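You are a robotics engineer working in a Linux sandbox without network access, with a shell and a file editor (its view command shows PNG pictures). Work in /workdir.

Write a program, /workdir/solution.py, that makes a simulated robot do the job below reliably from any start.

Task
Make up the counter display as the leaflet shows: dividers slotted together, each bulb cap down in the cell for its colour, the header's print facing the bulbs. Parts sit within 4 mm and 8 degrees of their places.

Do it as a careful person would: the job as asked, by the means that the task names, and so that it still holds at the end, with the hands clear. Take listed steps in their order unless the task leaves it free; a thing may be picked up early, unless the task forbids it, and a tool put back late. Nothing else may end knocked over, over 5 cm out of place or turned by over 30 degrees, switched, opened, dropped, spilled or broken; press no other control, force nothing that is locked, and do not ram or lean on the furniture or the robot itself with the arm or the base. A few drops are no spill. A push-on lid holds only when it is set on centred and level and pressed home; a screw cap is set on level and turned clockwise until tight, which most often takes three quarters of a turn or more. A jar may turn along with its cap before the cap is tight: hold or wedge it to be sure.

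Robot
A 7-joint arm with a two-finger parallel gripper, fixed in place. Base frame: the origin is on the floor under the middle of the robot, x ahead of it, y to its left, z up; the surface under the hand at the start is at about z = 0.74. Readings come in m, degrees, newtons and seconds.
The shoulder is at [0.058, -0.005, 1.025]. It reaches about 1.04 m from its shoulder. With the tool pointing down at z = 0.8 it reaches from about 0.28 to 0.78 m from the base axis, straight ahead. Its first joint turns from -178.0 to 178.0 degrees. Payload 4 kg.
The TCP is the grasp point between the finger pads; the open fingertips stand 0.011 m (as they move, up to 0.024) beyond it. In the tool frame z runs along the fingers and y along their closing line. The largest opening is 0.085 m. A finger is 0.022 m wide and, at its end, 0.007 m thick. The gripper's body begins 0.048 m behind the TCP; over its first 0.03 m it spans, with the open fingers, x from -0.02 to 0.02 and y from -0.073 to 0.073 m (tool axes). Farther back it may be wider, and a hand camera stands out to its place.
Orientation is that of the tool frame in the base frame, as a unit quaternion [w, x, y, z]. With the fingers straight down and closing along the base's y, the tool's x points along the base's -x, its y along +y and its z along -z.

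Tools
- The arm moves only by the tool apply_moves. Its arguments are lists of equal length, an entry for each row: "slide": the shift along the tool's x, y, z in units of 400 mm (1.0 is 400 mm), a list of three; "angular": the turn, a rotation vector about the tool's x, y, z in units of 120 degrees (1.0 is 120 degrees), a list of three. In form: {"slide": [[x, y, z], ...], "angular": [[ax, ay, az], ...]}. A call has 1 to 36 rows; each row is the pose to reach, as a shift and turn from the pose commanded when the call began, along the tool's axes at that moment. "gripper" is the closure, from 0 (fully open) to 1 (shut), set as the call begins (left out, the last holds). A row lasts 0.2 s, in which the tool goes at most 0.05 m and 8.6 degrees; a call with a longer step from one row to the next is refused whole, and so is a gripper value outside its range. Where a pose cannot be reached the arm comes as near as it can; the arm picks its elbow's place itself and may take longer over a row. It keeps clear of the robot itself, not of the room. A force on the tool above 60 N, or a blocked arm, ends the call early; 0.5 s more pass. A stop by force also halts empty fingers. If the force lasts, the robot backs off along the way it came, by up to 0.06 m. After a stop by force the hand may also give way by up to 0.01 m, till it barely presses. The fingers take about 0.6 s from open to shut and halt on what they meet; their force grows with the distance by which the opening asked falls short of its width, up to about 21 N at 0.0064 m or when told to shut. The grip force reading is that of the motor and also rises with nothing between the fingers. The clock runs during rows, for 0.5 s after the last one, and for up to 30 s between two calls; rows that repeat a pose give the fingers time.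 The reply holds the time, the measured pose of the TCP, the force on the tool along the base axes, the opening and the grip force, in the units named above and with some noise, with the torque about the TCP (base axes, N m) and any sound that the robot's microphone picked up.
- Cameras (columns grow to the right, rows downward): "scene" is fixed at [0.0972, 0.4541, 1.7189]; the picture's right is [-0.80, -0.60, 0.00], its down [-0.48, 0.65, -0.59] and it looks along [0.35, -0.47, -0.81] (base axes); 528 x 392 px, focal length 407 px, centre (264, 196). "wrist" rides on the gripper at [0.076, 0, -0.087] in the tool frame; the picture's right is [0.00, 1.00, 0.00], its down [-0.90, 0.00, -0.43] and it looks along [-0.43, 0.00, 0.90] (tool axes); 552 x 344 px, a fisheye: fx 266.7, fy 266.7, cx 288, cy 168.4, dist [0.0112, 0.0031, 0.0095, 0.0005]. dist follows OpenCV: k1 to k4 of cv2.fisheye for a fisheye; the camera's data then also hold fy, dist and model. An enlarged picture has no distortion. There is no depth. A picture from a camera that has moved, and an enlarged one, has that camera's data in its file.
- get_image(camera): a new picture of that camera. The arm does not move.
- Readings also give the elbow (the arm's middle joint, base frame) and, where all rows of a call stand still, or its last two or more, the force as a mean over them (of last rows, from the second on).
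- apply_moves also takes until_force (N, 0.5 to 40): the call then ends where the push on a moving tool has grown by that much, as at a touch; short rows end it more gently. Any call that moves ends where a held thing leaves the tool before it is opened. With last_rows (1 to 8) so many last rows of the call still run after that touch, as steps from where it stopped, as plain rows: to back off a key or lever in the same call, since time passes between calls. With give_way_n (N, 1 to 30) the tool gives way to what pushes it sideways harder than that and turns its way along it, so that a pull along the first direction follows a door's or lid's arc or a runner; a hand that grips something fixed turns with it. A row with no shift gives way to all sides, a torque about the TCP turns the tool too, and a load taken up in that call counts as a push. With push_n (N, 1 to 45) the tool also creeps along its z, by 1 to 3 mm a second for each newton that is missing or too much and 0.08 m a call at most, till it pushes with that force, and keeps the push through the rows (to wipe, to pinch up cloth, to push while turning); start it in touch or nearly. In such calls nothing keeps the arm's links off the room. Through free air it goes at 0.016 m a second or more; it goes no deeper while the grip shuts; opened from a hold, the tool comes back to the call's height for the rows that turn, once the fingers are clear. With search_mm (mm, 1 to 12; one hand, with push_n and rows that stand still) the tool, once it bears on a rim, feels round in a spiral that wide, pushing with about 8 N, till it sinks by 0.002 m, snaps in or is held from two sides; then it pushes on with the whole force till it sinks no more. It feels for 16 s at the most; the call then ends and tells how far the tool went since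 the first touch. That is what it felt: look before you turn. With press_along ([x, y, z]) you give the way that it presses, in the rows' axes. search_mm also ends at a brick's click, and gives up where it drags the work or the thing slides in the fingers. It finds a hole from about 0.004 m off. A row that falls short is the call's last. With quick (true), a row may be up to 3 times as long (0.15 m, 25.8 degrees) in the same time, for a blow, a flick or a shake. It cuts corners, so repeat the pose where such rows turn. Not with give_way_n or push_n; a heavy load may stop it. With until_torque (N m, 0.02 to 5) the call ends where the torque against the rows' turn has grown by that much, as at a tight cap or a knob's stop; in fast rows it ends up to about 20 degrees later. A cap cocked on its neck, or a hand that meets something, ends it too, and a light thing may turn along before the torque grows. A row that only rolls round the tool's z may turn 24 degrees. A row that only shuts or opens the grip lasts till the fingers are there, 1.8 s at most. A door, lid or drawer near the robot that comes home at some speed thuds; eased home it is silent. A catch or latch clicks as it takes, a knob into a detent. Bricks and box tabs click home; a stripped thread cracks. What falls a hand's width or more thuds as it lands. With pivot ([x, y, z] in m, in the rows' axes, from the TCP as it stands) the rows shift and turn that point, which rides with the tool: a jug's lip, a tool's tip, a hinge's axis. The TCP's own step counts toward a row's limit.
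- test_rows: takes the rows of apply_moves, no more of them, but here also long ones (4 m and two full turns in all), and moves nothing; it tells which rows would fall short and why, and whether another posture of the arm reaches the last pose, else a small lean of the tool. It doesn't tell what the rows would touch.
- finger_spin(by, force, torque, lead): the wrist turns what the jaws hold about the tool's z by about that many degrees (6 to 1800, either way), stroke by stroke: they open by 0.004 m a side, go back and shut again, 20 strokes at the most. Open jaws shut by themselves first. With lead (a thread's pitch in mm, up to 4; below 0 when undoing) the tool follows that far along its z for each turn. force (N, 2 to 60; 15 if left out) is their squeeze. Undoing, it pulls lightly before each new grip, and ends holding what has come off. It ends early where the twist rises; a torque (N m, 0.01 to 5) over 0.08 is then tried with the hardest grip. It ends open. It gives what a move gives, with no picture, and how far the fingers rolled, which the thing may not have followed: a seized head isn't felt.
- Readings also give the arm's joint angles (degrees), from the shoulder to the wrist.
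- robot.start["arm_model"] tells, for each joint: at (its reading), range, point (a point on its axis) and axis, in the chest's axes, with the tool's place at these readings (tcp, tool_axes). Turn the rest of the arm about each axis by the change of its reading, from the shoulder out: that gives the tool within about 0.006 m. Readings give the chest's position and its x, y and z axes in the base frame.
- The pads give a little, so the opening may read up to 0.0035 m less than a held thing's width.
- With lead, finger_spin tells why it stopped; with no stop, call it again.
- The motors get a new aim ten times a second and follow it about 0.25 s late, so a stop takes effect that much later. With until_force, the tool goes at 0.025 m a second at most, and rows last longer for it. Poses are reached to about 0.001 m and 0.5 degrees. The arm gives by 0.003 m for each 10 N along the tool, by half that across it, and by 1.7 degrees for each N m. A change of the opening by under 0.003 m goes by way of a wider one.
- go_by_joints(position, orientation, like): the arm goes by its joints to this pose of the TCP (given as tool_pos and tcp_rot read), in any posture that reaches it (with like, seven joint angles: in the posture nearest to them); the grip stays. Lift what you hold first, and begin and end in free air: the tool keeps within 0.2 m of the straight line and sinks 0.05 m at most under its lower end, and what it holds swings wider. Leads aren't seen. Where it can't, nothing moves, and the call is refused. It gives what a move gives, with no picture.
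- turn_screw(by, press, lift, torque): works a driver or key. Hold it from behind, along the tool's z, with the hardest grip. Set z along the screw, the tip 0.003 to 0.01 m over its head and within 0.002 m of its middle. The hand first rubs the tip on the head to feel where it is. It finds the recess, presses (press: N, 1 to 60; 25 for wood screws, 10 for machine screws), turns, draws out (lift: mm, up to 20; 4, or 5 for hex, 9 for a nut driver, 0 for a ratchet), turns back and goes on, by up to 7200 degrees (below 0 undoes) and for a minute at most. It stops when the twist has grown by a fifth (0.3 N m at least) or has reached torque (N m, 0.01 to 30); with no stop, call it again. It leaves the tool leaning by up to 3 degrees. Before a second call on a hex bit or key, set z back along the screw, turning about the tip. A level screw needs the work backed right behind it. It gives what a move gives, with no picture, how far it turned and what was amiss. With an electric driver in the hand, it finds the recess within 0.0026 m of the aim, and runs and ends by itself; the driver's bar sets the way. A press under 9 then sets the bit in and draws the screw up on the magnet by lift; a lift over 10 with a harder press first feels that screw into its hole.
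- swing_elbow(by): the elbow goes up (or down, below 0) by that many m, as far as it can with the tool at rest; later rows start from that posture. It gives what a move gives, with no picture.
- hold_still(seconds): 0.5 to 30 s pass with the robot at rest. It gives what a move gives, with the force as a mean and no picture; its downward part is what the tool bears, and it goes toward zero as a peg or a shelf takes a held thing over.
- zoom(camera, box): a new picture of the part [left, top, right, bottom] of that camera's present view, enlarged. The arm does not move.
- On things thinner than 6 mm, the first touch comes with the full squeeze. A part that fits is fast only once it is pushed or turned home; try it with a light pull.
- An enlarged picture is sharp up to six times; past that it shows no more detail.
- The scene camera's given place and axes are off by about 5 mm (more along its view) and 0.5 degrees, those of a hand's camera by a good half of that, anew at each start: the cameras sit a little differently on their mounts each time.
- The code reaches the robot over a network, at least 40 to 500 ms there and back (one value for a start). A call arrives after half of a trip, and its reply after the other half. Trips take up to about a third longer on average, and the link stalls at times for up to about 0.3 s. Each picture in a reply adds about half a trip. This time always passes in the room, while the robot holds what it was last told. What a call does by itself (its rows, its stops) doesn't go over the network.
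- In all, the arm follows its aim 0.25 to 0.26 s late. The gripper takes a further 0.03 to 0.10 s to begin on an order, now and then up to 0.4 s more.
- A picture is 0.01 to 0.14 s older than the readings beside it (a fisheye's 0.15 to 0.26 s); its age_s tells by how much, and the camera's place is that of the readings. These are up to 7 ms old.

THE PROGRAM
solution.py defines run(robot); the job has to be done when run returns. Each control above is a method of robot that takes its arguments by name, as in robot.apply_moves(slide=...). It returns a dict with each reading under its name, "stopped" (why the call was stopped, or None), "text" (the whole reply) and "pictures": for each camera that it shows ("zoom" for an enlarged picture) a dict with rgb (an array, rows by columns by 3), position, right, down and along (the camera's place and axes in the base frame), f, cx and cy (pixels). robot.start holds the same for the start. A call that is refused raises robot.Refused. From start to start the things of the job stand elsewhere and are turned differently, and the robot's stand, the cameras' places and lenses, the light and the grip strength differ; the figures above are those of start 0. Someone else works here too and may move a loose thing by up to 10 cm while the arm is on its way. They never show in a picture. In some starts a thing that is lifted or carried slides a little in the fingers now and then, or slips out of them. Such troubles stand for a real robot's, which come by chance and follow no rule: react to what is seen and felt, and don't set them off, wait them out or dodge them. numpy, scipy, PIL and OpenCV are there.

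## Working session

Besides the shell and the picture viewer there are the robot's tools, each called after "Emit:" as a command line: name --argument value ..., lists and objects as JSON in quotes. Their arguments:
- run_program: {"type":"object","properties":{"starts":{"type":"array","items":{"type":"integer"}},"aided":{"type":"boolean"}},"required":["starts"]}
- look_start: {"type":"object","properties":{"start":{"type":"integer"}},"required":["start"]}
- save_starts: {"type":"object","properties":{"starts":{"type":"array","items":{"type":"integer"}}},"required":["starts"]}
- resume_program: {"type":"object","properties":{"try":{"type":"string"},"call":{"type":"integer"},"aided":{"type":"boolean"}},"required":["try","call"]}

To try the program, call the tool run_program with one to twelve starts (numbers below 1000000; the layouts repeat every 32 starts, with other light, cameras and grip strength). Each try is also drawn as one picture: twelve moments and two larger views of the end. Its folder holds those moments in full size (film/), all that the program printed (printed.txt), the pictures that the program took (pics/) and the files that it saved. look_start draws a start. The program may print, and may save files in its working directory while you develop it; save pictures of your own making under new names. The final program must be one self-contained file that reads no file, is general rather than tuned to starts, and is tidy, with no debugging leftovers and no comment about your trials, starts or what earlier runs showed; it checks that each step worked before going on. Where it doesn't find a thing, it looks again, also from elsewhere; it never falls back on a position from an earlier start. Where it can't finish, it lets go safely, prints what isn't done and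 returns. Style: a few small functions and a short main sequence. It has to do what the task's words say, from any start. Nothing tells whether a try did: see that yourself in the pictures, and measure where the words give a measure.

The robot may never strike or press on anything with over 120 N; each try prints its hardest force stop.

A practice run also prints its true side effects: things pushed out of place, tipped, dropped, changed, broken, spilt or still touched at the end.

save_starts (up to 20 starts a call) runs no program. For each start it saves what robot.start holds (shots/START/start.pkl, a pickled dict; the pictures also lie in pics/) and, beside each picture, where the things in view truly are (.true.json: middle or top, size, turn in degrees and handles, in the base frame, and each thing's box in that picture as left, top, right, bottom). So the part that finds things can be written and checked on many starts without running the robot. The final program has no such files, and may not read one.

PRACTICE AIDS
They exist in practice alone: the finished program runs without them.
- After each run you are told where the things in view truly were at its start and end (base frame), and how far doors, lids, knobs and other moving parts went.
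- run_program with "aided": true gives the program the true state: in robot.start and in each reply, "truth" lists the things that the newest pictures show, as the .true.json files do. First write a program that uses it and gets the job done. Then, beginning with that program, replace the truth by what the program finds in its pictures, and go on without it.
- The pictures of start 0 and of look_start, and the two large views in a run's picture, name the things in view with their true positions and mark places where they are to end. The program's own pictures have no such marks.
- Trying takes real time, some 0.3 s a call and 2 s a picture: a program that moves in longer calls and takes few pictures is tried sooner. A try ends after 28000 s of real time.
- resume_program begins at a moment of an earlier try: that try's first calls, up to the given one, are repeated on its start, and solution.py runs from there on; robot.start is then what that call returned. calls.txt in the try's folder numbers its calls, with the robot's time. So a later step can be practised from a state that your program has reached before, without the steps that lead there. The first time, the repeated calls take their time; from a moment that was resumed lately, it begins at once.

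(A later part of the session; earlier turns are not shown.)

View /workdir/v/s0.png

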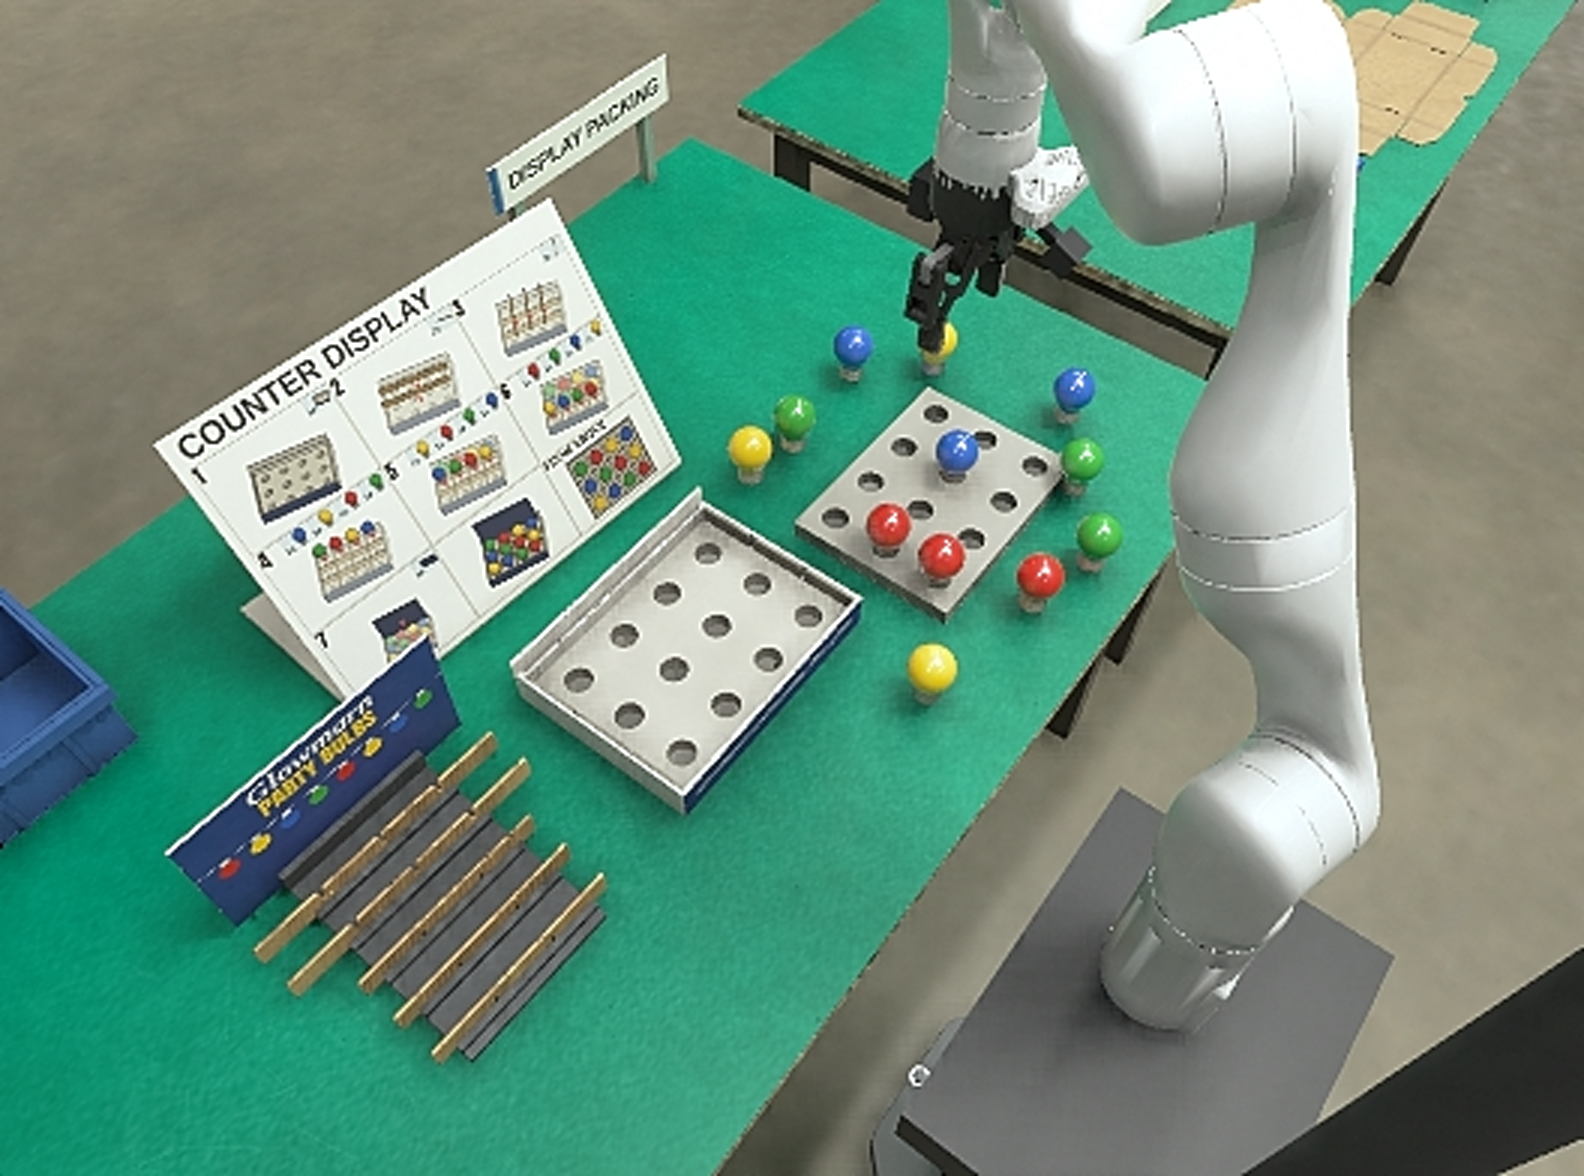

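View /workdir/v/m0.png

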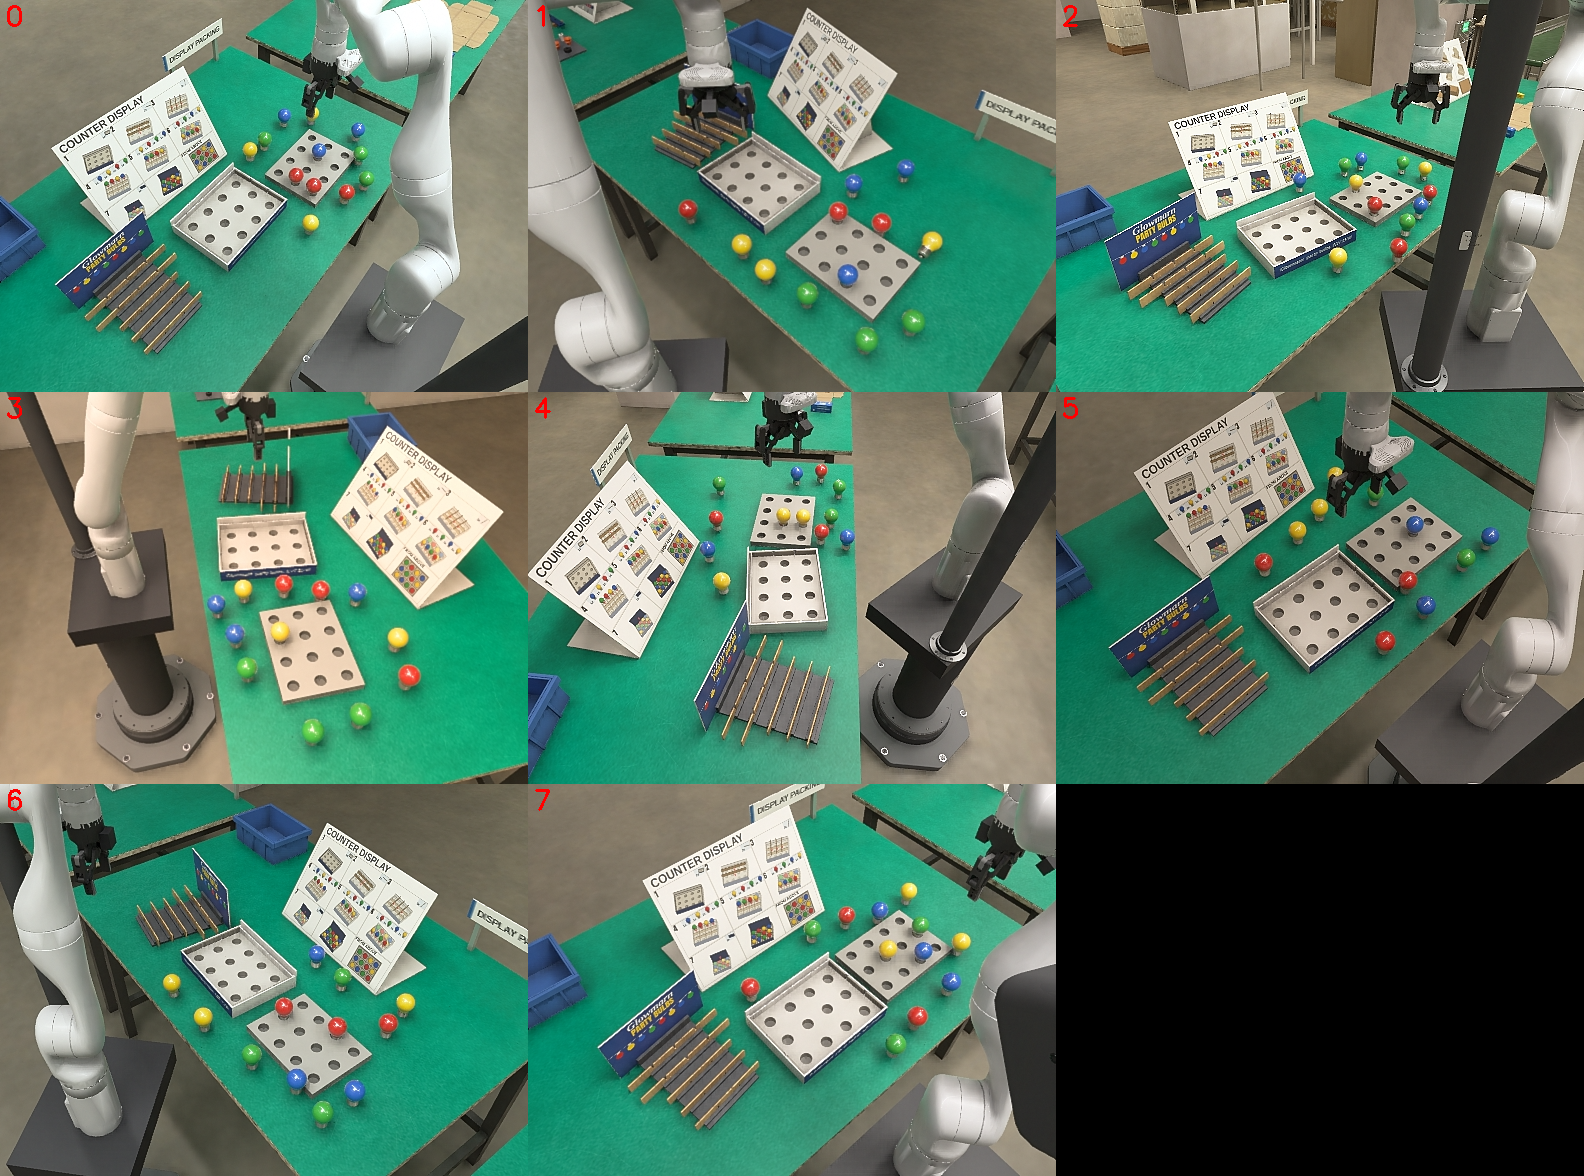

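View /workdir/v/m1.png

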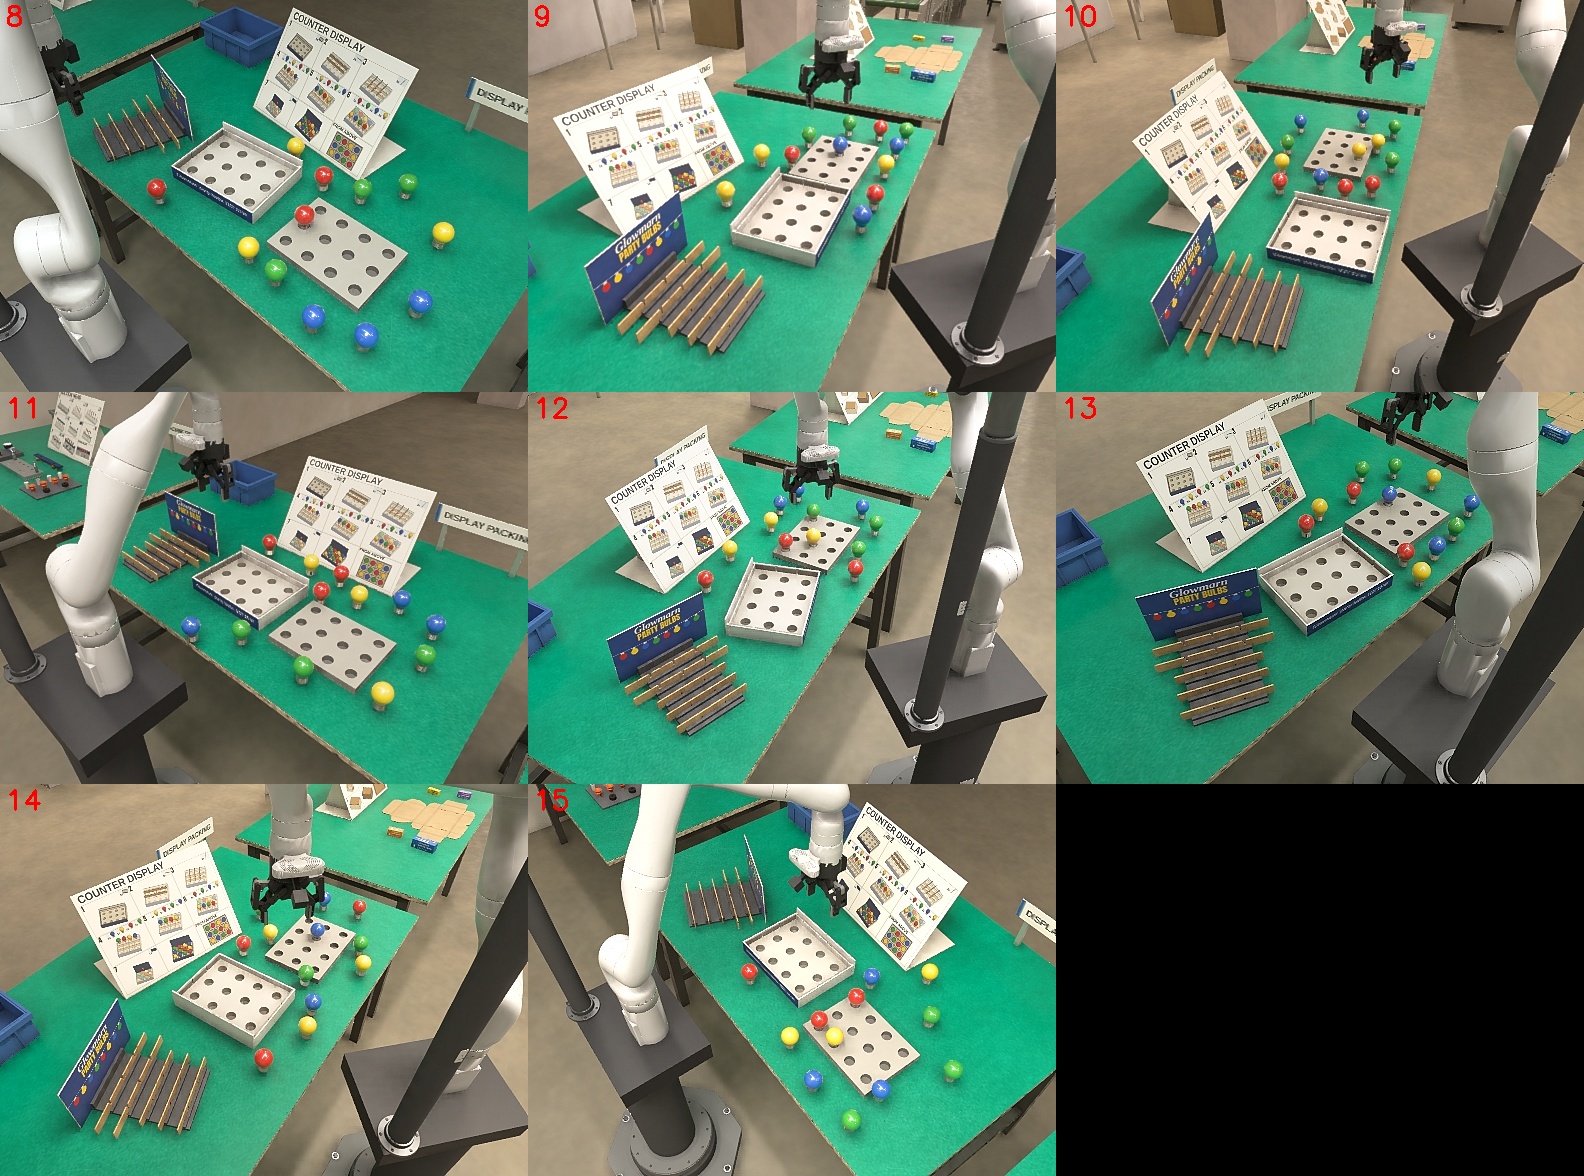

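View /workdir/v/m2.png

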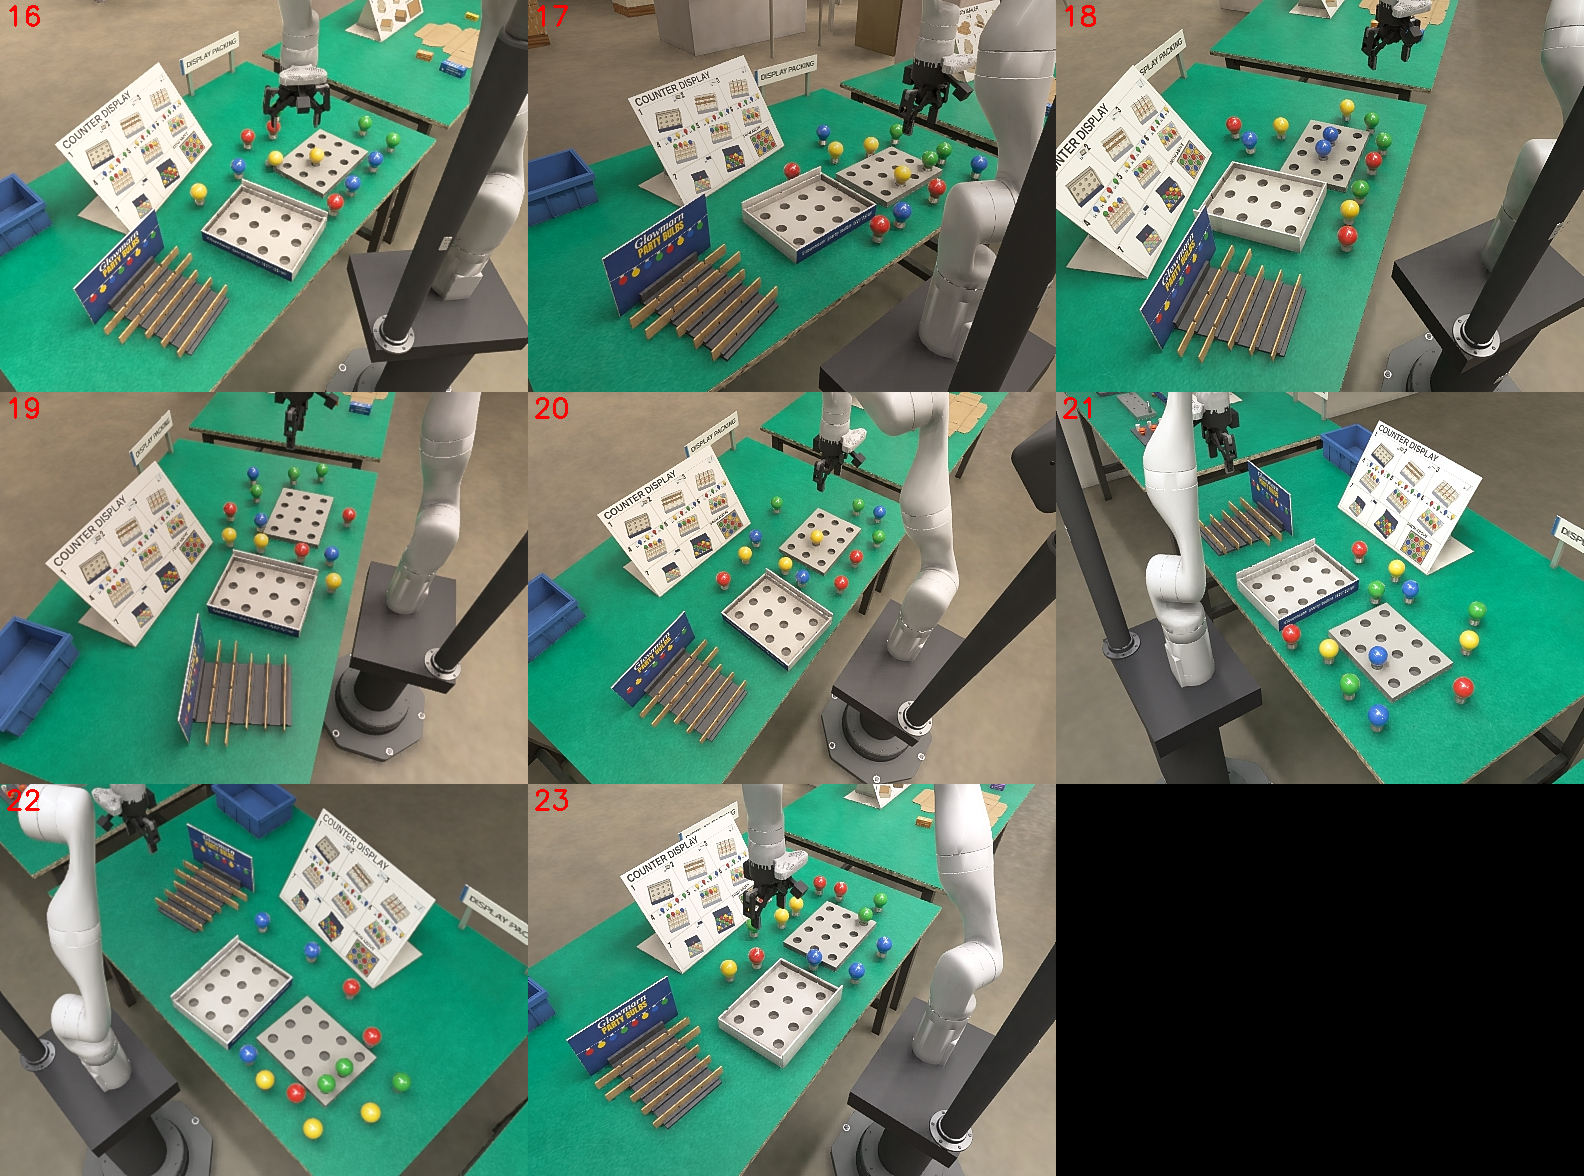

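View /workdir/v/m3.png

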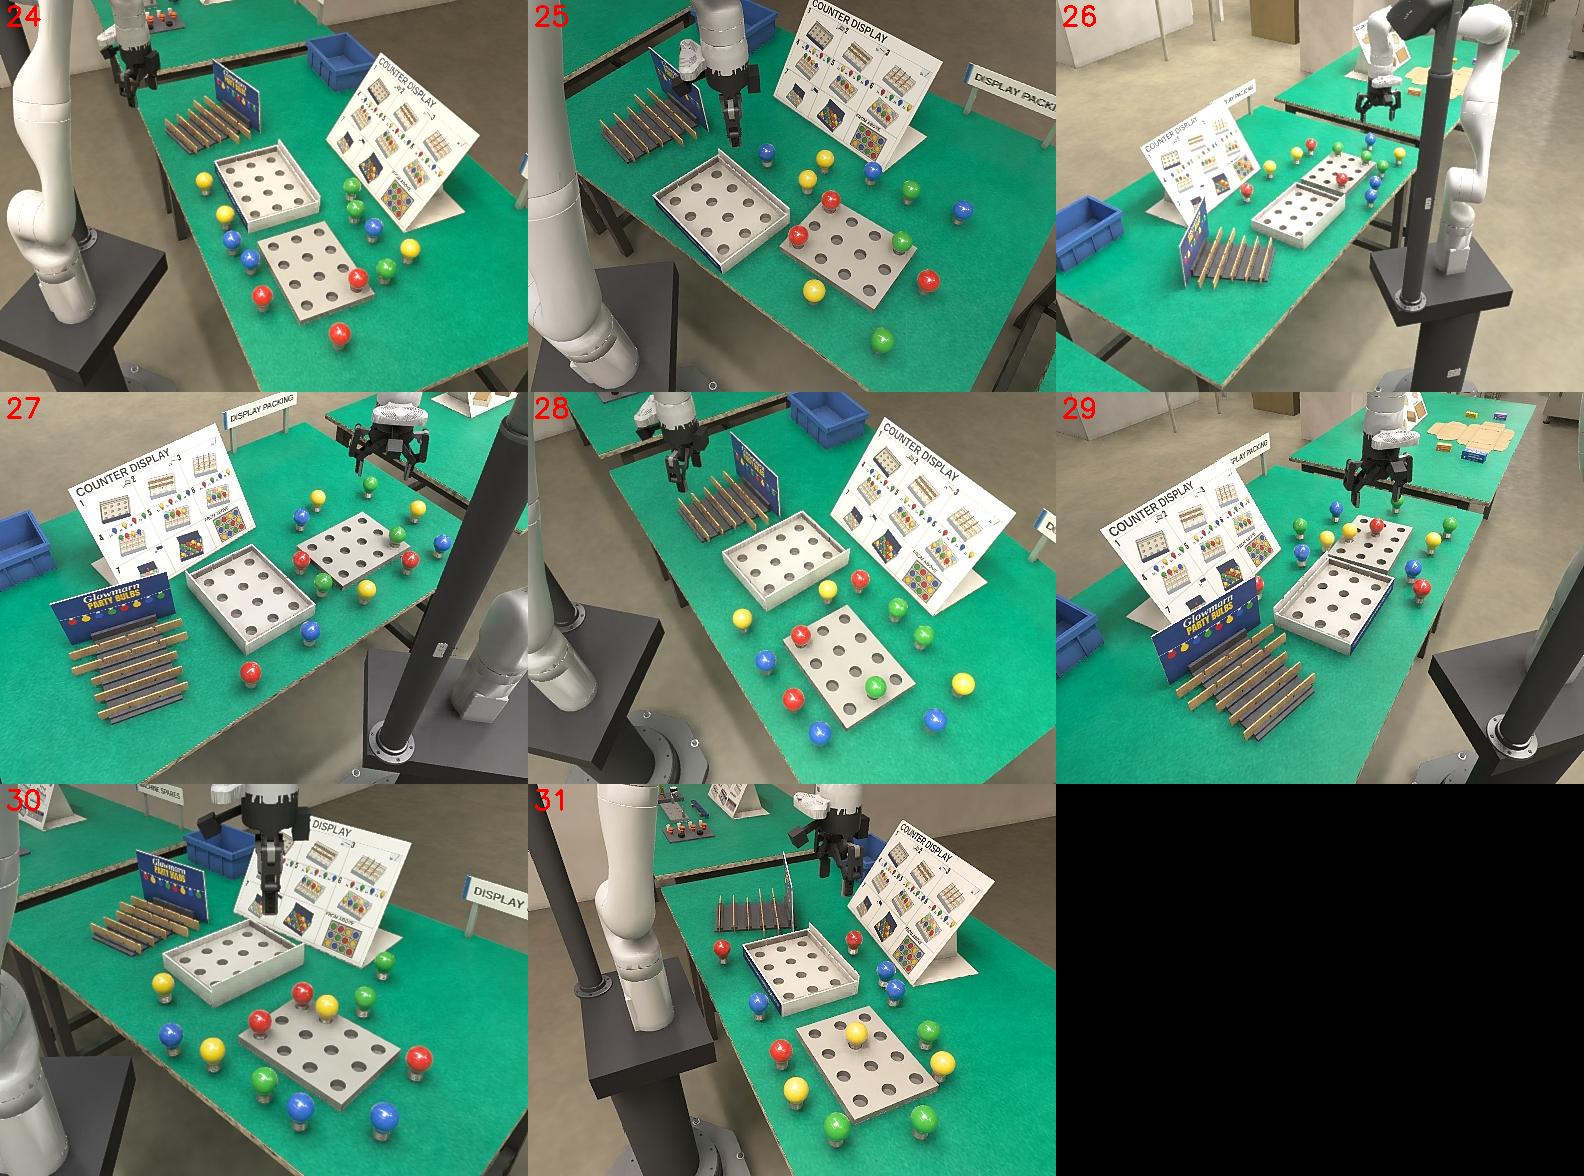

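```bash
cd /workdir && python3 -c "
import json,pickle,numpy as np
for s in range(32):
    T={}
    for c in ('scene','wrist'):
        for t in json.load(open(f'shots/{s}/pics/000_{c}.true.json'))['things']:
            T[(t['name'],tuple(t['centre']))]=t
    st=pickle.load(open(f'shots/{s}/start.pkl','rb'))
    tr=[t for t in T.values() if t['name']=='display tray']
    h=[t for t in T.values() if t['name']=='header card']
    d=[t for t in T.values() if 'divider' in t['name']]
    b=[t for t in T.values() if 'bulb' in t['name']]
    print(s,'tray',[(t['centre'],t['yaw'],t['size']) for t in tr],'hdr',[(t['centre'],t['yaw']) for t in h],'nd',len(d),'nb',len(b),'tilt',set(t['tilt'] for t in b),'tcp',st['tool_pos'],'sh',st['arm_model']['point'][0][:2],st['chest position'],st['pictures']['scene']['f'],st['pictures']['wrist']['f'])
    print('    other',set(t['name'] for t in T.values())-{'display tray','header card','long divider','short divider'}-{c+' party bulb' for c in ('red','green','blue','yellow')}, set(tuple(t['size']) for t in d+h+b))
"
```

```text
0 tray [([0.551, -0.004, 0.769], -90.0, [0.262, 0.201, 0.058])] hdr [([0.669, 0.306, 0.823], -91.0)] nd 5 nb 9 tilt {0} tcp [0.4668, -0.2783, 1.0248] sh [0.06, 0.0] [0.0001, 0.0001, 1.0249] 407.1 266.7
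    other set() {(0.244, 0.002, 0.15), (0.184, 0.003, 0.026), (0.045, 0.045, 0.073), (0.254, 0.003, 0.026)}
1 tray [([0.584, -0.193, 0.769], -137.0, [0.262, 0.201, 0.058])] hdr [([0.885, -0.075, 0.823], -126.0)] nd 5 nb 9 tilt {0, 76} tcp [0.4876, -0.1339, 1.0279] sh [0.06, 0.0] [0.0001, 0.0, 1.0247] 422.7 266.7
    other set() {(0.244, 0.002, 0.15), (0.184, 0.003, 0.026), (0.045, 0.045, 0.073), (0.254, 0.003, 0.026)}
2 tray [([0.367, 0.421, 0.769], -56.0, [0.262, 0.201, 0.058])] hdr [([0.268, 0.754, 0.823], -36.0)] nd 5 nb 9 tilt {0} tcp [0.4784, 0.0972, 1.0487] sh [0.06, 0.0] [-0.0001, 0.0001, 1.0247] 401.1 266.7
    other set() {(0.244, 0.002, 0.15), (0.184, 0.003, 0.026), (0.045, 0.045, 0.073), (0.254, 0.003, 0.026)}
3 tray [([0.447, 0.044, 0.769], -7.0, [0.262, 0.201, 0.058])] hdr [([0.587, 0.321, 0.823], -105.0)] nd 5 nb 9 tilt {0} tcp [0.4499, 0.185, 0.9965] sh [0.06, 0.0] [0.0001, -0.0002, 1.0248] 425.9 266.7
    other set() {(0.244, 0.002, 0.15), (0.184, 0.003, 0.026), (0.045, 0.045, 0.073), (0.254, 0.003, 0.026)}
4 tray [([0.335, 0.365, 0.769], -36.0, [0.262, 0.201, 0.058])] hdr [([0.205, 0.632, 0.823], -57.0)] nd 5 nb 9 tilt {0} tcp [0.4842, 0.2465, 1.0447] sh [0.06, 0.0] [-0.0, 0.0001, 1.0249] 385.5 266.7
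    other set() {(0.244, 0.002, 0.15), (0.184, 0.003, 0.026), (0.045, 0.045, 0.073), (0.254, 0.003, 0.026)}
5 tray [([0.461, 0.092, 0.769], -91.0, [0.262, 0.201, 0.058])] hdr [([0.619, 0.401, 0.823], -87.0)] nd 5 nb 9 tilt {0} tcp [0.4598, 0.0104, 1.0694] sh [0.06, 0.0] [-0.0001, 0.0, 1.0246] 498.3 266.7
    other set() {(0.244, 0.002, 0.15), (0.184, 0.003, 0.026), (0.045, 0.045, 0.073), (0.254, 0.003, 0.026)}
6 tray [([0.271, 0.482, 0.769], -47.0, [0.262, 0.201, 0.058])] hdr [([0.147, 0.747, 0.823], -54.0)] nd 5 nb 9 tilt {0} tcp [-0.0107, 0.3761, 1.0899] sh [0.06, 0.0] [0.0001, 0.0, 1.0247] 538.5 266.7
    other set() {(0.244, 0.002, 0.15), (0.184, 0.003, 0.026), (0.045, 0.045, 0.073), (0.254, 0.003, 0.026)}
7 tray [([0.425, -0.065, 0.769], -89.0, [0.262, 0.201, 0.058])] hdr [([0.606, 0.241, 0.823], -80.0)] nd 5 nb 9 tilt {0} tcp [0.3025, -0.3879, 1.0627] sh [0.06, 0.0] [-0.0002, -0.0003, 1.0248] 453.3 266.7
    other set() {(0.244, 0.002, 0.15), (0.184, 0.003, 0.026), (0.045, 0.045, 0.073), (0.254, 0.003, 0.026)}
8 tray [([0.546, 0.126, 0.769], -85.0, [0.262, 0.201, 0.058])] hdr [([0.587, 0.422, 0.823], -107.0)] nd 5 nb 9 tilt {0} tcp [0.2813, 0.3635, 0.9939] sh [0.06, 0.0] [-0.0001, 0.0, 1.0249] 469.8 266.7
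    other set() {(0.244, 0.002, 0.15), (0.184, 0.003, 0.026), (0.045, 0.045, 0.073), (0.254, 0.003, 0.026)}
9 tray [([0.381, 0.355, 0.769], -42.0, [0.262, 0.201, 0.058])] hdr [([0.287, 0.7, 0.823], -46.0)] nd 5 nb 9 tilt {0} tcp [0.4937, 0.2272, 0.9862] sh [0.06, 0.0] [-0.0, 0.0, 1.0248] 437.3 266.7
    other set() {(0.244, 0.002, 0.15), (0.184, 0.003, 0.026), (0.045, 0.045, 0.073), (0.254, 0.003, 0.026)}
10 tray [([0.257, 0.378, 0.769], -135.0, [0.262, 0.201, 0.058])] hdr [([0.236, 0.724, 0.823], -39.0)] nd 5 nb 9 tilt {0} tcp [0.5402, 0.0561, 1.0102] sh [0.06, 0.0] [0.0001, 0.0001, 1.0246] 406.0 266.7
    other set() {(0.244, 0.002, 0.15), (0.184, 0.003, 0.026), (0.045, 0.045, 0.073), (0.254, 0.003, 0.026)}
11 tray [([0.497, -0.012, 0.769], -91.0, [0.262, 0.201, 0.058])] hdr [([0.557, 0.304, 0.823], -91.0)] nd 5 nb 9 tilt {0} tcp [0.5237, 0.1454, 0.9888] sh [0.06, 0.0] [0.0, -0.0, 1.0248] 411.8 266.7
    other set() {(0.244, 0.002, 0.15), (0.184, 0.003, 0.026), (0.045, 0.045, 0.073), (0.254, 0.003, 0.026)}
12 tray [([0.381, 0.393, 0.769], -29.0, [0.262, 0.201, 0.058])] hdr [([0.273, 0.702, 0.823], -66.0)] nd 5 nb 9 tilt {0} tcp [0.4724, 0.2685, 1.0121] sh [0.06, 0.0] [-0.0001, 0.0001, 1.025] 538.5 266.7
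    other set() {(0.244, 0.002, 0.15), (0.184, 0.003, 0.026), (0.045, 0.045, 0.073), (0.254, 0.003, 0.026)}
13 tray [([0.441, 0.016, 0.769], -97.0, [0.262, 0.201, 0.058])] hdr [([0.526, 0.302, 0.823], -114.0)] nd 5 nb 9 tilt {0} tcp [0.4437, -0.2286, 1.0574] sh [0.06, 0.0] [-0.0, -0.0002, 1.0248] 442.8 266.7
    other set() {(0.244, 0.002, 0.15), (0.184, 0.003, 0.026), (0.045, 0.045, 0.073), (0.254, 0.003, 0.026)}
14 tray [([0.382, 0.456, 0.769], 45.0, [0.262, 0.201, 0.058])] hdr [([0.199, 0.781, 0.823], -24.0)] nd 5 nb 9 tilt {0} tcp [0.3075, 0.3418, 1.0765] sh [0.06, 0.0] [0.0, -0.0001, 1.0248] 411.4 266.7
    other set() {(0.244, 0.002, 0.15), (0.184, 0.003, 0.026), (0.045, 0.045, 0.073), (0.254, 0.003, 0.026)}
15 tray [([0.51, -0.039, 0.769], -89.0, [0.262, 0.201, 0.058])] hdr [([0.561, 0.252, 0.823], -111.0)] nd 5 nb 9 tilt {0} tcp [0.5332, -0.1047, 1.0172] sh [0.06, 0.0] [-0.0001, -0.0, 1.0248] 538.5 266.7
    other set() {(0.244, 0.002, 0.15), (0.184, 0.003, 0.026), (0.045, 0.045, 0.073), (0.254, 0.003, 0.026)}
16 tray [([0.251, 0.424, 0.769], -124.0, [0.262, 0.201, 0.058])] hdr [([0.118, 0.752, 0.823], -34.0)] nd 5 nb 9 tilt {0} tcp [0.3201, 0.3467, 1.0412] sh [0.06, 0.0] [-0.0002, 0.0, 1.0248] 420.2 266.7
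    other set() {(0.244, 0.002, 0.15), (0.184, 0.003, 0.026), (0.045, 0.045, 0.073), (0.254, 0.003, 0.026)}
17 tray [([0.478, -0.05, 0.769], -90.0, [0.262, 0.201, 0.058])] hdr [([0.51, 0.314, 0.823], -76.0)] nd 5 nb 9 tilt {0} tcp [0.3427, -0.2512, 0.9859] sh [0.06, 0.0] [-0.0, 0.0001, 1.0248] 436.1 266.7
    other set() {(0.244, 0.002, 0.15), (0.184, 0.003, 0.026), (0.045, 0.045, 0.073), (0.254, 0.003, 0.026)}
18 tray [([0.438, 0.421, 0.769], 46.0, [0.262, 0.201, 0.058])] hdr [([0.27, 0.644, 0.823], -41.0)] nd 5 nb 9 tilt {0} tcp [0.5287, 0.0348, 1.0064] sh [0.06, 0.0] [-0.0, -0.0001, 1.0248] 429.8 266.7
    other set() {(0.244, 0.002, 0.15), (0.184, 0.003, 0.026), (0.045, 0.045, 0.073), (0.254, 0.003, 0.026)}
19 tray [([0.439, 0.102, 0.769], 179.0, [0.262, 0.201, 0.058])] hdr [([0.504, 0.422, 0.823], -75.0)] nd 5 nb 9 tilt {0} tcp [0.438, -0.1689, 1.0918] sh [0.06, 0.0] [0.0002, -0.0002, 1.0248] 374.3 266.7
    other set() {(0.244, 0.002, 0.15), (0.184, 0.003, 0.026), (0.045, 0.045, 0.073), (0.254, 0.003, 0.026)}
20 tray [([0.407, 0.144, 0.769], 175.0, [0.262, 0.201, 0.058])] hdr [([0.558, 0.452, 0.823], -87.0)] nd 5 nb 9 tilt {0} tcp [0.464, -0.2014, 1.0196] sh [0.06, 0.0] [-0.0001, 0.0, 1.0248] 372.5 266.7
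    other set() {(0.244, 0.002, 0.15), (0.184, 0.003, 0.026), (0.045, 0.045, 0.073), (0.254, 0.003, 0.026)}
21 tray [([0.413, 0.106, 0.769], 3.0, [0.262, 0.201, 0.058])] hdr [([0.52, 0.437, 0.823], -89.0)] nd 5 nb 9 tilt {0} tcp [0.327, 0.3232, 1.0587] sh [0.06, 0.0] [0.0, 0.0001, 1.0247] 538.5 266.7
    other set() {(0.244, 0.002, 0.15), (0.184, 0.003, 0.026), (0.045, 0.045, 0.073), (0.254, 0.003, 0.026)}
22 tray [([0.43, -0.037, 0.769], 7.0, [0.262, 0.201, 0.058])] hdr [([0.693, 0.32, 0.823], -79.0)] nd 5 nb 9 tilt {0} tcp [0.4484, 0.3071, 1.0627] sh [0.06, 0.0] [0.0001, -0.0001, 1.0249] 538.5 266.7
    other set() {(0.244, 0.002, 0.15), (0.184, 0.003, 0.026), (0.045, 0.045, 0.073), (0.254, 0.003, 0.026)}
23 tray [([0.419, 0.126, 0.769], 90.0, [0.262, 0.201, 0.058])] hdr [([0.643, 0.412, 0.823], -98.0)] nd 5 nb 9 tilt {0} tcp [0.4905, 0.0762, 1.0044] sh [0.06, 0.0] [0.0001, -0.0002, 1.0248] 419.1 266.7
    other set() {(0.244, 0.002, 0.15), (0.184, 0.003, 0.026), (0.045, 0.045, 0.073), (0.254, 0.003, 0.026)}
24 tray [([0.303, 0.515, 0.769], -45.0, [0.262, 0.201, 0.058])] hdr [([0.086, 0.806, 0.823], -30.0)] nd 5 nb 9 tilt {0} tcp [-0.0035, 0.4597, 1.0077] sh [0.06, 0.0] [-0.0, -0.0001, 1.0248] 538.5 266.7
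    other set() {(0.244, 0.002, 0.15), (0.184, 0.003, 0.026), (0.045, 0.045, 0.073), (0.254, 0.003, 0.026)}
25 tray [([0.273, 0.333, 0.769], -54.0, [0.262, 0.201, 0.058])] hdr [([0.176, 0.714, 0.823], -56.0)] nd 5 nb 9 tilt {0} tcp [0.331, 0.3192, 1.0332] sh [0.06, 0.0] [0.0, -0.0002, 1.0247] 456.3 266.7
    other set() {(0.244, 0.002, 0.15), (0.184, 0.003, 0.026), (0.045, 0.045, 0.073), (0.254, 0.003, 0.026)}
26 tray [([0.387, 0.393, 0.769], 135.0, [0.262, 0.201, 0.058])] hdr [([0.251, 0.734, 0.823], -19.0)] nd 5 nb 9 tilt {0} tcp [0.4439, 0.1198, 1.0525] sh [0.06, 0.0] [-0.0001, 0.0, 1.0248] 538.5 266.7
    other set() {(0.244, 0.002, 0.15), (0.184, 0.003, 0.026), (0.045, 0.045, 0.073), (0.254, 0.003, 0.026)}
27 tray [([0.263, 0.509, 0.769], 45.0, [0.262, 0.201, 0.058])] hdr [([0.124, 0.778, 0.823], -58.0)] nd 5 nb 9 tilt {0} tcp [0.3514, 0.2416, 1.0828] sh [0.06, 0.0] [-0.0, 0.0001, 1.0248] 474.2 266.7
    other set() {(0.244, 0.002, 0.15), (0.184, 0.003, 0.026), (0.045, 0.045, 0.073), (0.254, 0.003, 0.026)}
28 tray [([0.421, 0.457, 0.769], -131.0, [0.262, 0.201, 0.058])] hdr [([0.278, 0.691, 0.823], -43.0)] nd 5 nb 9 tilt {0} tcp [0.2055, 0.444, 1.0032] sh [0.06, 0.0] [-0.0001, 0.0, 1.0247] 459.2 266.7
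    other set() {(0.244, 0.002, 0.15), (0.184, 0.003, 0.026), (0.045, 0.045, 0.073), (0.254, 0.003, 0.026)}
29 tray [([0.374, 0.374, 0.769], -45.0, [0.262, 0.201, 0.058])] hdr [([0.295, 0.675, 0.823], -59.0)] nd 5 nb 9 tilt {0} tcp [0.397, 0.2829, 1.0173] sh [0.06, 0.0] [0.0, -0.0001, 1.0248] 403.0 266.7
    other set() {(0.244, 0.002, 0.15), (0.184, 0.003, 0.026), (0.045, 0.045, 0.073), (0.254, 0.003, 0.026)}
30 tray [([0.349, 0.519, 0.769], -141.0, [0.262, 0.201, 0.058])] hdr [([0.177, 0.783, 0.823], -37.0)] nd 5 nb 9 tilt {0} tcp [0.4192, 0.1892, 1.0887] sh [0.06, 0.0] [0.0001, 0.0, 1.0247] 514.0 266.7
    other set() {(0.244, 0.002, 0.15), (0.184, 0.003, 0.026), (0.045, 0.045, 0.073), (0.254, 0.003, 0.026)}
31 tray [([0.426, 0.014, 0.769], -90.0, [0.262, 0.201, 0.058])] hdr [([0.524, 0.295, 0.823], -108.0)] nd 5 nb 9 tilt {0} tcp [0.4467, -0.1091, 1.0498] sh [0.06, 0.0] [0.0, -0.0, 1.0248] 436.5 266.7
    other set() {(0.244, 0.002, 0.15), (0.184, 0.003, 0.026), (0.045, 0.045, 0.073), (0.254, 0.003, 0.026)}
```

```bash
cd /workdir && cat > solution.py <<'EOF'
import numpy as np, os, sys, time
from scipy.spatial.transform import Rotation as Rot

def rot_of(q): return Rot.from_quat([q[1],q[2],q[3],q[0]]).as_matrix()
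def down(yaw):
    return Rot.from_euler('z',yaw,degrees=True).as_matrix()@np.diag([-1.,1,-1])

class Arm:
    def __init__(s,robot):
        s.r=robot; s.last=robot.start
        s.p=np.array(s.last['tool_pos']); s.R=rot_of(s.last['tcp_rot'])
    def go(s,p,R,**kw):
        p=np.array(p,float)
        d=s.R.T@(p-s.p); rv=Rot.from_matrix(s.R.T@R).as_rotvec(degrees=True)
        n=int(max(1,np.ceil(np.linalg.norm(d)/0.045),np.ceil(np.linalg.norm(rv)/8)))
        f=np.r_[np.arange(1,n+1)/n,1]
        s.last=s.r.apply_moves(slide=[list(d*k/0.4) for k in f],angular=[list(rv*k/120) for k in f],**kw)
        s.p,s.R=p,R
        print(s.last['text'], list(s.last['pictures']))
        return s.last

def run(robot):
    print(os.getcwd(), os.listdir('.'), sys.version, os.cpu_count())
    print([m for m in dir(robot) if not m.startswith('_')])
    a=Arm(robot)
    for box in ([50,60,230,230],[160,160,300,275],[50,205,210,360],[140,120,230,190]):
        r=robot.zoom(camera='scene',box=box); print(r['text'], {k:(v if k!='rgb' else v.shape) for k,v in r['pictures']['zoom'].items()})
    a.go([0.55,0,1.0],down(0))
    r=robot.get_image(camera='wrist'); print(r['text'])
    r=robot.zoom(camera='wrist',box=[150,0,430,200]); print(r['text'], {k:(v if k!='rgb' else v.shape) for k,v in r['pictures']['zoom'].items()})
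    Rt=Rot.from_euler('y',-30,degrees=True).as_matrix()@down(0)
    a.go([0.62,0,1.0],Rt)
    r=robot.get_image(camera='wrist')
    for box in ([150,0,430,200],[150,0,290,100],[290,0,430,100],[150,100,290,200],[290,100,430,200]):
        robot.zoom(camera='wrist',box=box)
    a.go([0.55,0.3,1.0],down(0))
    r=robot.get_image(camera='wrist')
    r=robot.zoom(camera='wrist',box=[150,0,430,200])
EOF
```

```text
(no output)
```

Emit:
run_program --starts '[0]' --aided true

```text
start 0: the program ran to its end; ended at 16 s after 17 calls; force stops 0; side effects: none; picture: runs/003_start0/film.png
truly, at the start (base frame, m): display tray middle [0.551, -0.004, 0.769], turned -90.0 degrees; long divider middle [0.588, 0.308, 0.761], turned -91.0 degrees; long divider middle [0.63, 0.307, 0.761], turned -91.0 degrees; short divider middle [0.462, 0.311, 0.761], turned -91.0 degrees; short divider middle [0.504, 0.31, 0.761], turned -91.0 degrees; short divider middle [0.546, 0.309, 0.761], turned -91.0 degrees; header card middle [0.669, 0.306, 0.823], turned -91.0 degrees; yellow party bulb middle [0.586, -0.468, 0.776], turned -158.0 degrees; blue party bulb middle [0.653, -0.403, 0.776], turned -90.0 degrees; green party bulb middle [0.306, -0.331, 0.776], turned -177.0 degrees; red party bulb middle [0.327, -0.252, 0.776], turned -65.0 degrees; blue party bulb middle [0.475, -0.336, 0.78], turned -90.0 degrees; green party bulb middle [0.369, -0.408, 0.776], turned 4.0 degrees; red party bulb middle [0.475, -0.212, 0.78], turned -90.0 degrees; yellow party bulb middle [0.351, -0.102, 0.776], turned 152.0 degrees; green party bulb middle [0.639, -0.277, 0.776], turned 79.0 degrees
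truly, at the end (base frame, m): display tray middle [0.551, -0.004, 0.769], turned -90.0 degrees; long divider middle [0.588, 0.308, 0.761], turned -91.0 degrees; long divider middle [0.63, 0.307, 0.761], turned -91.0 degrees; short divider middle [0.462, 0.311, 0.761], turned -91.0 degrees; short divider middle [0.504, 0.31, 0.761], turned -91.0 degrees; short divider middle [0.546, 0.309, 0.761], turned -91.0 degrees; header card middle [0.669, 0.306, 0.823], turned -91.0 degrees; yellow party bulb middle [0.586, -0.468, 0.776], turned -158.0 degrees; blue party bulb middle [0.653, -0.403, 0.776], turned -90.0 degrees; green party bulb middle [0.306, -0.331, 0.776], turned -177.0 degrees; red party bulb middle [0.327, -0.252, 0.776], turned -65.0 degrees; blue party bulb middle [0.475, -0.336, 0.78], turned -90.0 degrees; green party bulb middle [0.369, -0.408, 0.776], turned 4.0 degrees; red party bulb middle [0.475, -0.212, 0.78], turned -90.0 degrees; yellow party bulb middle [0.351, -0.102, 0.776], turned 152.0 degrees; green party bulb middle [0.639, -0.277, 0.776], turned 79.0 degrees
cy of its own {'position': array([0.0972, 0.4541, 1.7189]), 'right': array([-0.8011, -0.5985,  0.    ]), 'down': array([-0.4825,  0.6459, -0.5917]), 'along': array([ 0.3541, -0.474 , -0.8062]), 'f': 1387.7, 'cx': 379.9, 'cy': 122.7, 'age_s': 0.138, 'rgb': (392, 528, 3)}
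2.53 times; it has an f, cx and cy of its own {'position': array([0.0972, 0.4541, 1.7189]), 'right': array([-0.8011, -0.5985,  0.    ]), 'down': array([-0.4825,  0.6459, -0.5917]), 'along': array([ 0.3541, -0.474 , -0.8062]), 'f': 1029.6, 'cx': 602.9, 'cy': -22.8, 'age_s': 0.114, 'rgb': (392, 528, 3)}
5.60 times; it has an f, cx and cy of its own {'position': array([0.0972, 0.4541, 1.7189]), 'right': array([-0.8011, -0.5985,  0.    ]), 'down': array([-0.4825,  0.6459, -0.5917]), 'along': array([ 0.3541, -0.474 , -0.8062]), 'f': 2279.8, 'cx': 706.4, 'cy': 425.6, 'age_s': 0.14, 'rgb': (392, 528, 3)}
clock: 4.8
tool_pos: [0.55, 0.0007, 0.9999]
tcp_rot: [0.0, 0.0, 1.0, -0.001]
force: [-0.2, 0.2, 0.2]
torque: [0.03, 0.0, 0.01]
gripper_width: 0.0851
grip_force: 0.0
joint angles: [15.6, 27.6, 24.9, 80.9, -11.6, 74.1, -170.0]
elbow: [0.2522, 0.0498, 1.3963]
joints allow a turn about the tool's z of: [50.0, -360.0]
chest position: [0.0001, 0.0001, 1.0249]
chest axes: [[1.0, 0.0001, 0.0], [-0.0001, 1.0, 0.0], [0.0, 0.0, 1.0]] []
taken
1.54 times; it has an f, cx and cy of its own {'position': array([4.737e-01, 3.000e-04, 1.086e+00]), 'right': array([-4.0e-04,  1.0e+00, -1.2e-03]), 'down': array([0.9024, 0.001 , 0.4309]), 'along': array([ 4.309e-01, -9.000e-04, -9.024e-01]), 'f': 409.4, 'cx': 270.9, 'cy': 415.5, 'age_s': 0.181, 'rgb': (552, 552, 3)}
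clock: 8.1
tool_pos: [0.6204, 0.0, 0.9993]
tcp_rot: [0.26, -0.001, 0.966, -0.001]
force: [1.4, 0.5, -0.8]
torque: [-0.01, 0.0, 0.01]
gripper_width: 0.0851
grip_force: 0.1
joint angles: [20.2, 19.1, 27.1, 102.4, -19.8, 31.4, -162.4]
elbow: [0.1939, 0.0429, 1.4193]
joints allow a turn about the tool's z of: [50.0, -360.0]
chest position: [0.0001, 0.0001, 1.0249]
chest axes: [[1.0, 0.0, 0.0], [0.0, 1.0, 0.0], [0.0, 0.0, 1.0]] []
clock: 14.7
tool_pos: [0.5507, 0.2996, 0.9996]
tcp_rot: [0.002, -0.001, 1.0, -0.001]
force: [0.1, -0.3, 0.3]
torque: [0.0, 0.0, -0.01]
gripper_width: 0.0851
grip_force: 0.0
joint angles: [61.5, 61.4, 95.1, 61.1, -66.4, 107.3, -175.3]
elbow: [0.2529, 0.3214, 1.2198]
joints allow a turn about the tool's z of: [0.0, -360.0]
chest position: [0.0001, 0.0001, 1.0249]
chest axes: [[1.0, 0.0001, 0.0], [-0.0001, 1.0, 0.0], [0.0, 0.0, 1.0]] []
```

```bash
cd /workdir && ls runs/* runs/*/pics && head -c 1500 runs/003_start0/printed.txt && cat runs/003_start0/calls.txt
```

```text
runs/003_start0:
calls.txt
film
film.png
pics
printed.txt
solution.py

runs/003_start0/pics:
000_scene.json
000_scene.png
000_wrist.json
000_wrist.png
001_zoom.json
001_zoom.png
002_zoom.json
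002_zoom.png
003_zoom.json
003_zoom.png
004_zoom.json
004_zoom.png
006_wrist.json
006_wrist.png
008_zoom.json
008_zoom.png
010_wrist.json
010_wrist.png
011_zoom.json
011_zoom.png
012_zoom.json
012_zoom.png
013_zoom.json
013_zoom.png
014_zoom.json
014_zoom.png
016_zoom.json
016_zoom.png
018_wrist.json
018_wrist.png
019_zoom.json
019_zoom.png
/workdir/runs/003_start0 ['.link', 'solution.py', 'printed.txt', 'pics'] 3.13.15 (main, Aug  5 2026, 12:25:43) [GCC 15.3.0] 2
['Refused', 'start']
2.31 times; it has an f, cx and cy of its own {'position': array([0.0972, 0.4541, 1.7189]), 'right': array([-0.8011, -0.5985,  0.    ]), 'down': array([-0.4825,  0.6459, -0.5917]), 'along': array([ 0.3541, -0.474 , -0.8062]), 'f': 938.7, 'cx': 549.9, 'cy': 313.6, 'age_s': 0.132, 'rgb': (392, 528, 3)}
3.41 times; it has an f, cx and cy of its own {'position': array([0.0972, 0.4541, 1.7189]), 'right': array([-0.8011, -0.5985,  0.    ]), 'down': array([-0.4825,  0.6459, -0.5917]), 'along': array([ 0.3541, -0.474 , -0.8062]), 'f': 1387.7, 'cx': 379.9, 'cy': 122.7, 'age_s': 0.138, 'rgb': (392, 528, 3)}
2.53 times; it has an f, cx and cy of its own {'position': array([0.0972, 0.4541, 1.7189]), 'right': array([-0.8011, -0.5985,  0.    ]), 'down': array([-0.4825,  0.6459, -0.5917]), 'along': array([ 0.3541, -0.474 , -0.8062]), 'f': 1029.6, 'cx': 602.9, 'cy': -22.8, 'age_s': 0.114, 'rgb': (392, 528, 3)}
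5.60 times; it has an f, cx and cy of its own {'position': array([0.0972, 0.4541, 1.7189]), 'right': array([-0.8011, -0.5985,  0.    ]), 'down': array([-0.4825,  0.6459, -0.5917]), 'along': array([ 0.3541, -0.474 , -0.8062]), 'f': 2279.8, 'cx': 706.4, 'cy': 425.6, 'age_s': 0.14, 'rgb': (392, 528, 3)}
clock: 4.8
tool_pos: [0.55, 0.0007, 0.9999]
tcp_rot: [0.0, 0.0, 1.0, -0.001]
force: [-0.2, 0.2, 0.2]
torque: [0.03, 0.0, 0.01]
gripper_width: 01 0.3 s zoom
2 0.8 s zoom
3 1.5 s zoom
4 2.1 s zoom
5 4.8 s apply_moves
6 5.2 s get_image
7 5.9 s zoom
8 8.1 s apply_moves
9 8.5 s get_image
10 9.1 s zoom
11 9.7 s zoom
12 10.3 s zoom
13 11.0 s zoom
14 11.6 s zoom
15 14.7 s apply_moves
16 15.1 s get_image
17 15.7 s zoom
```

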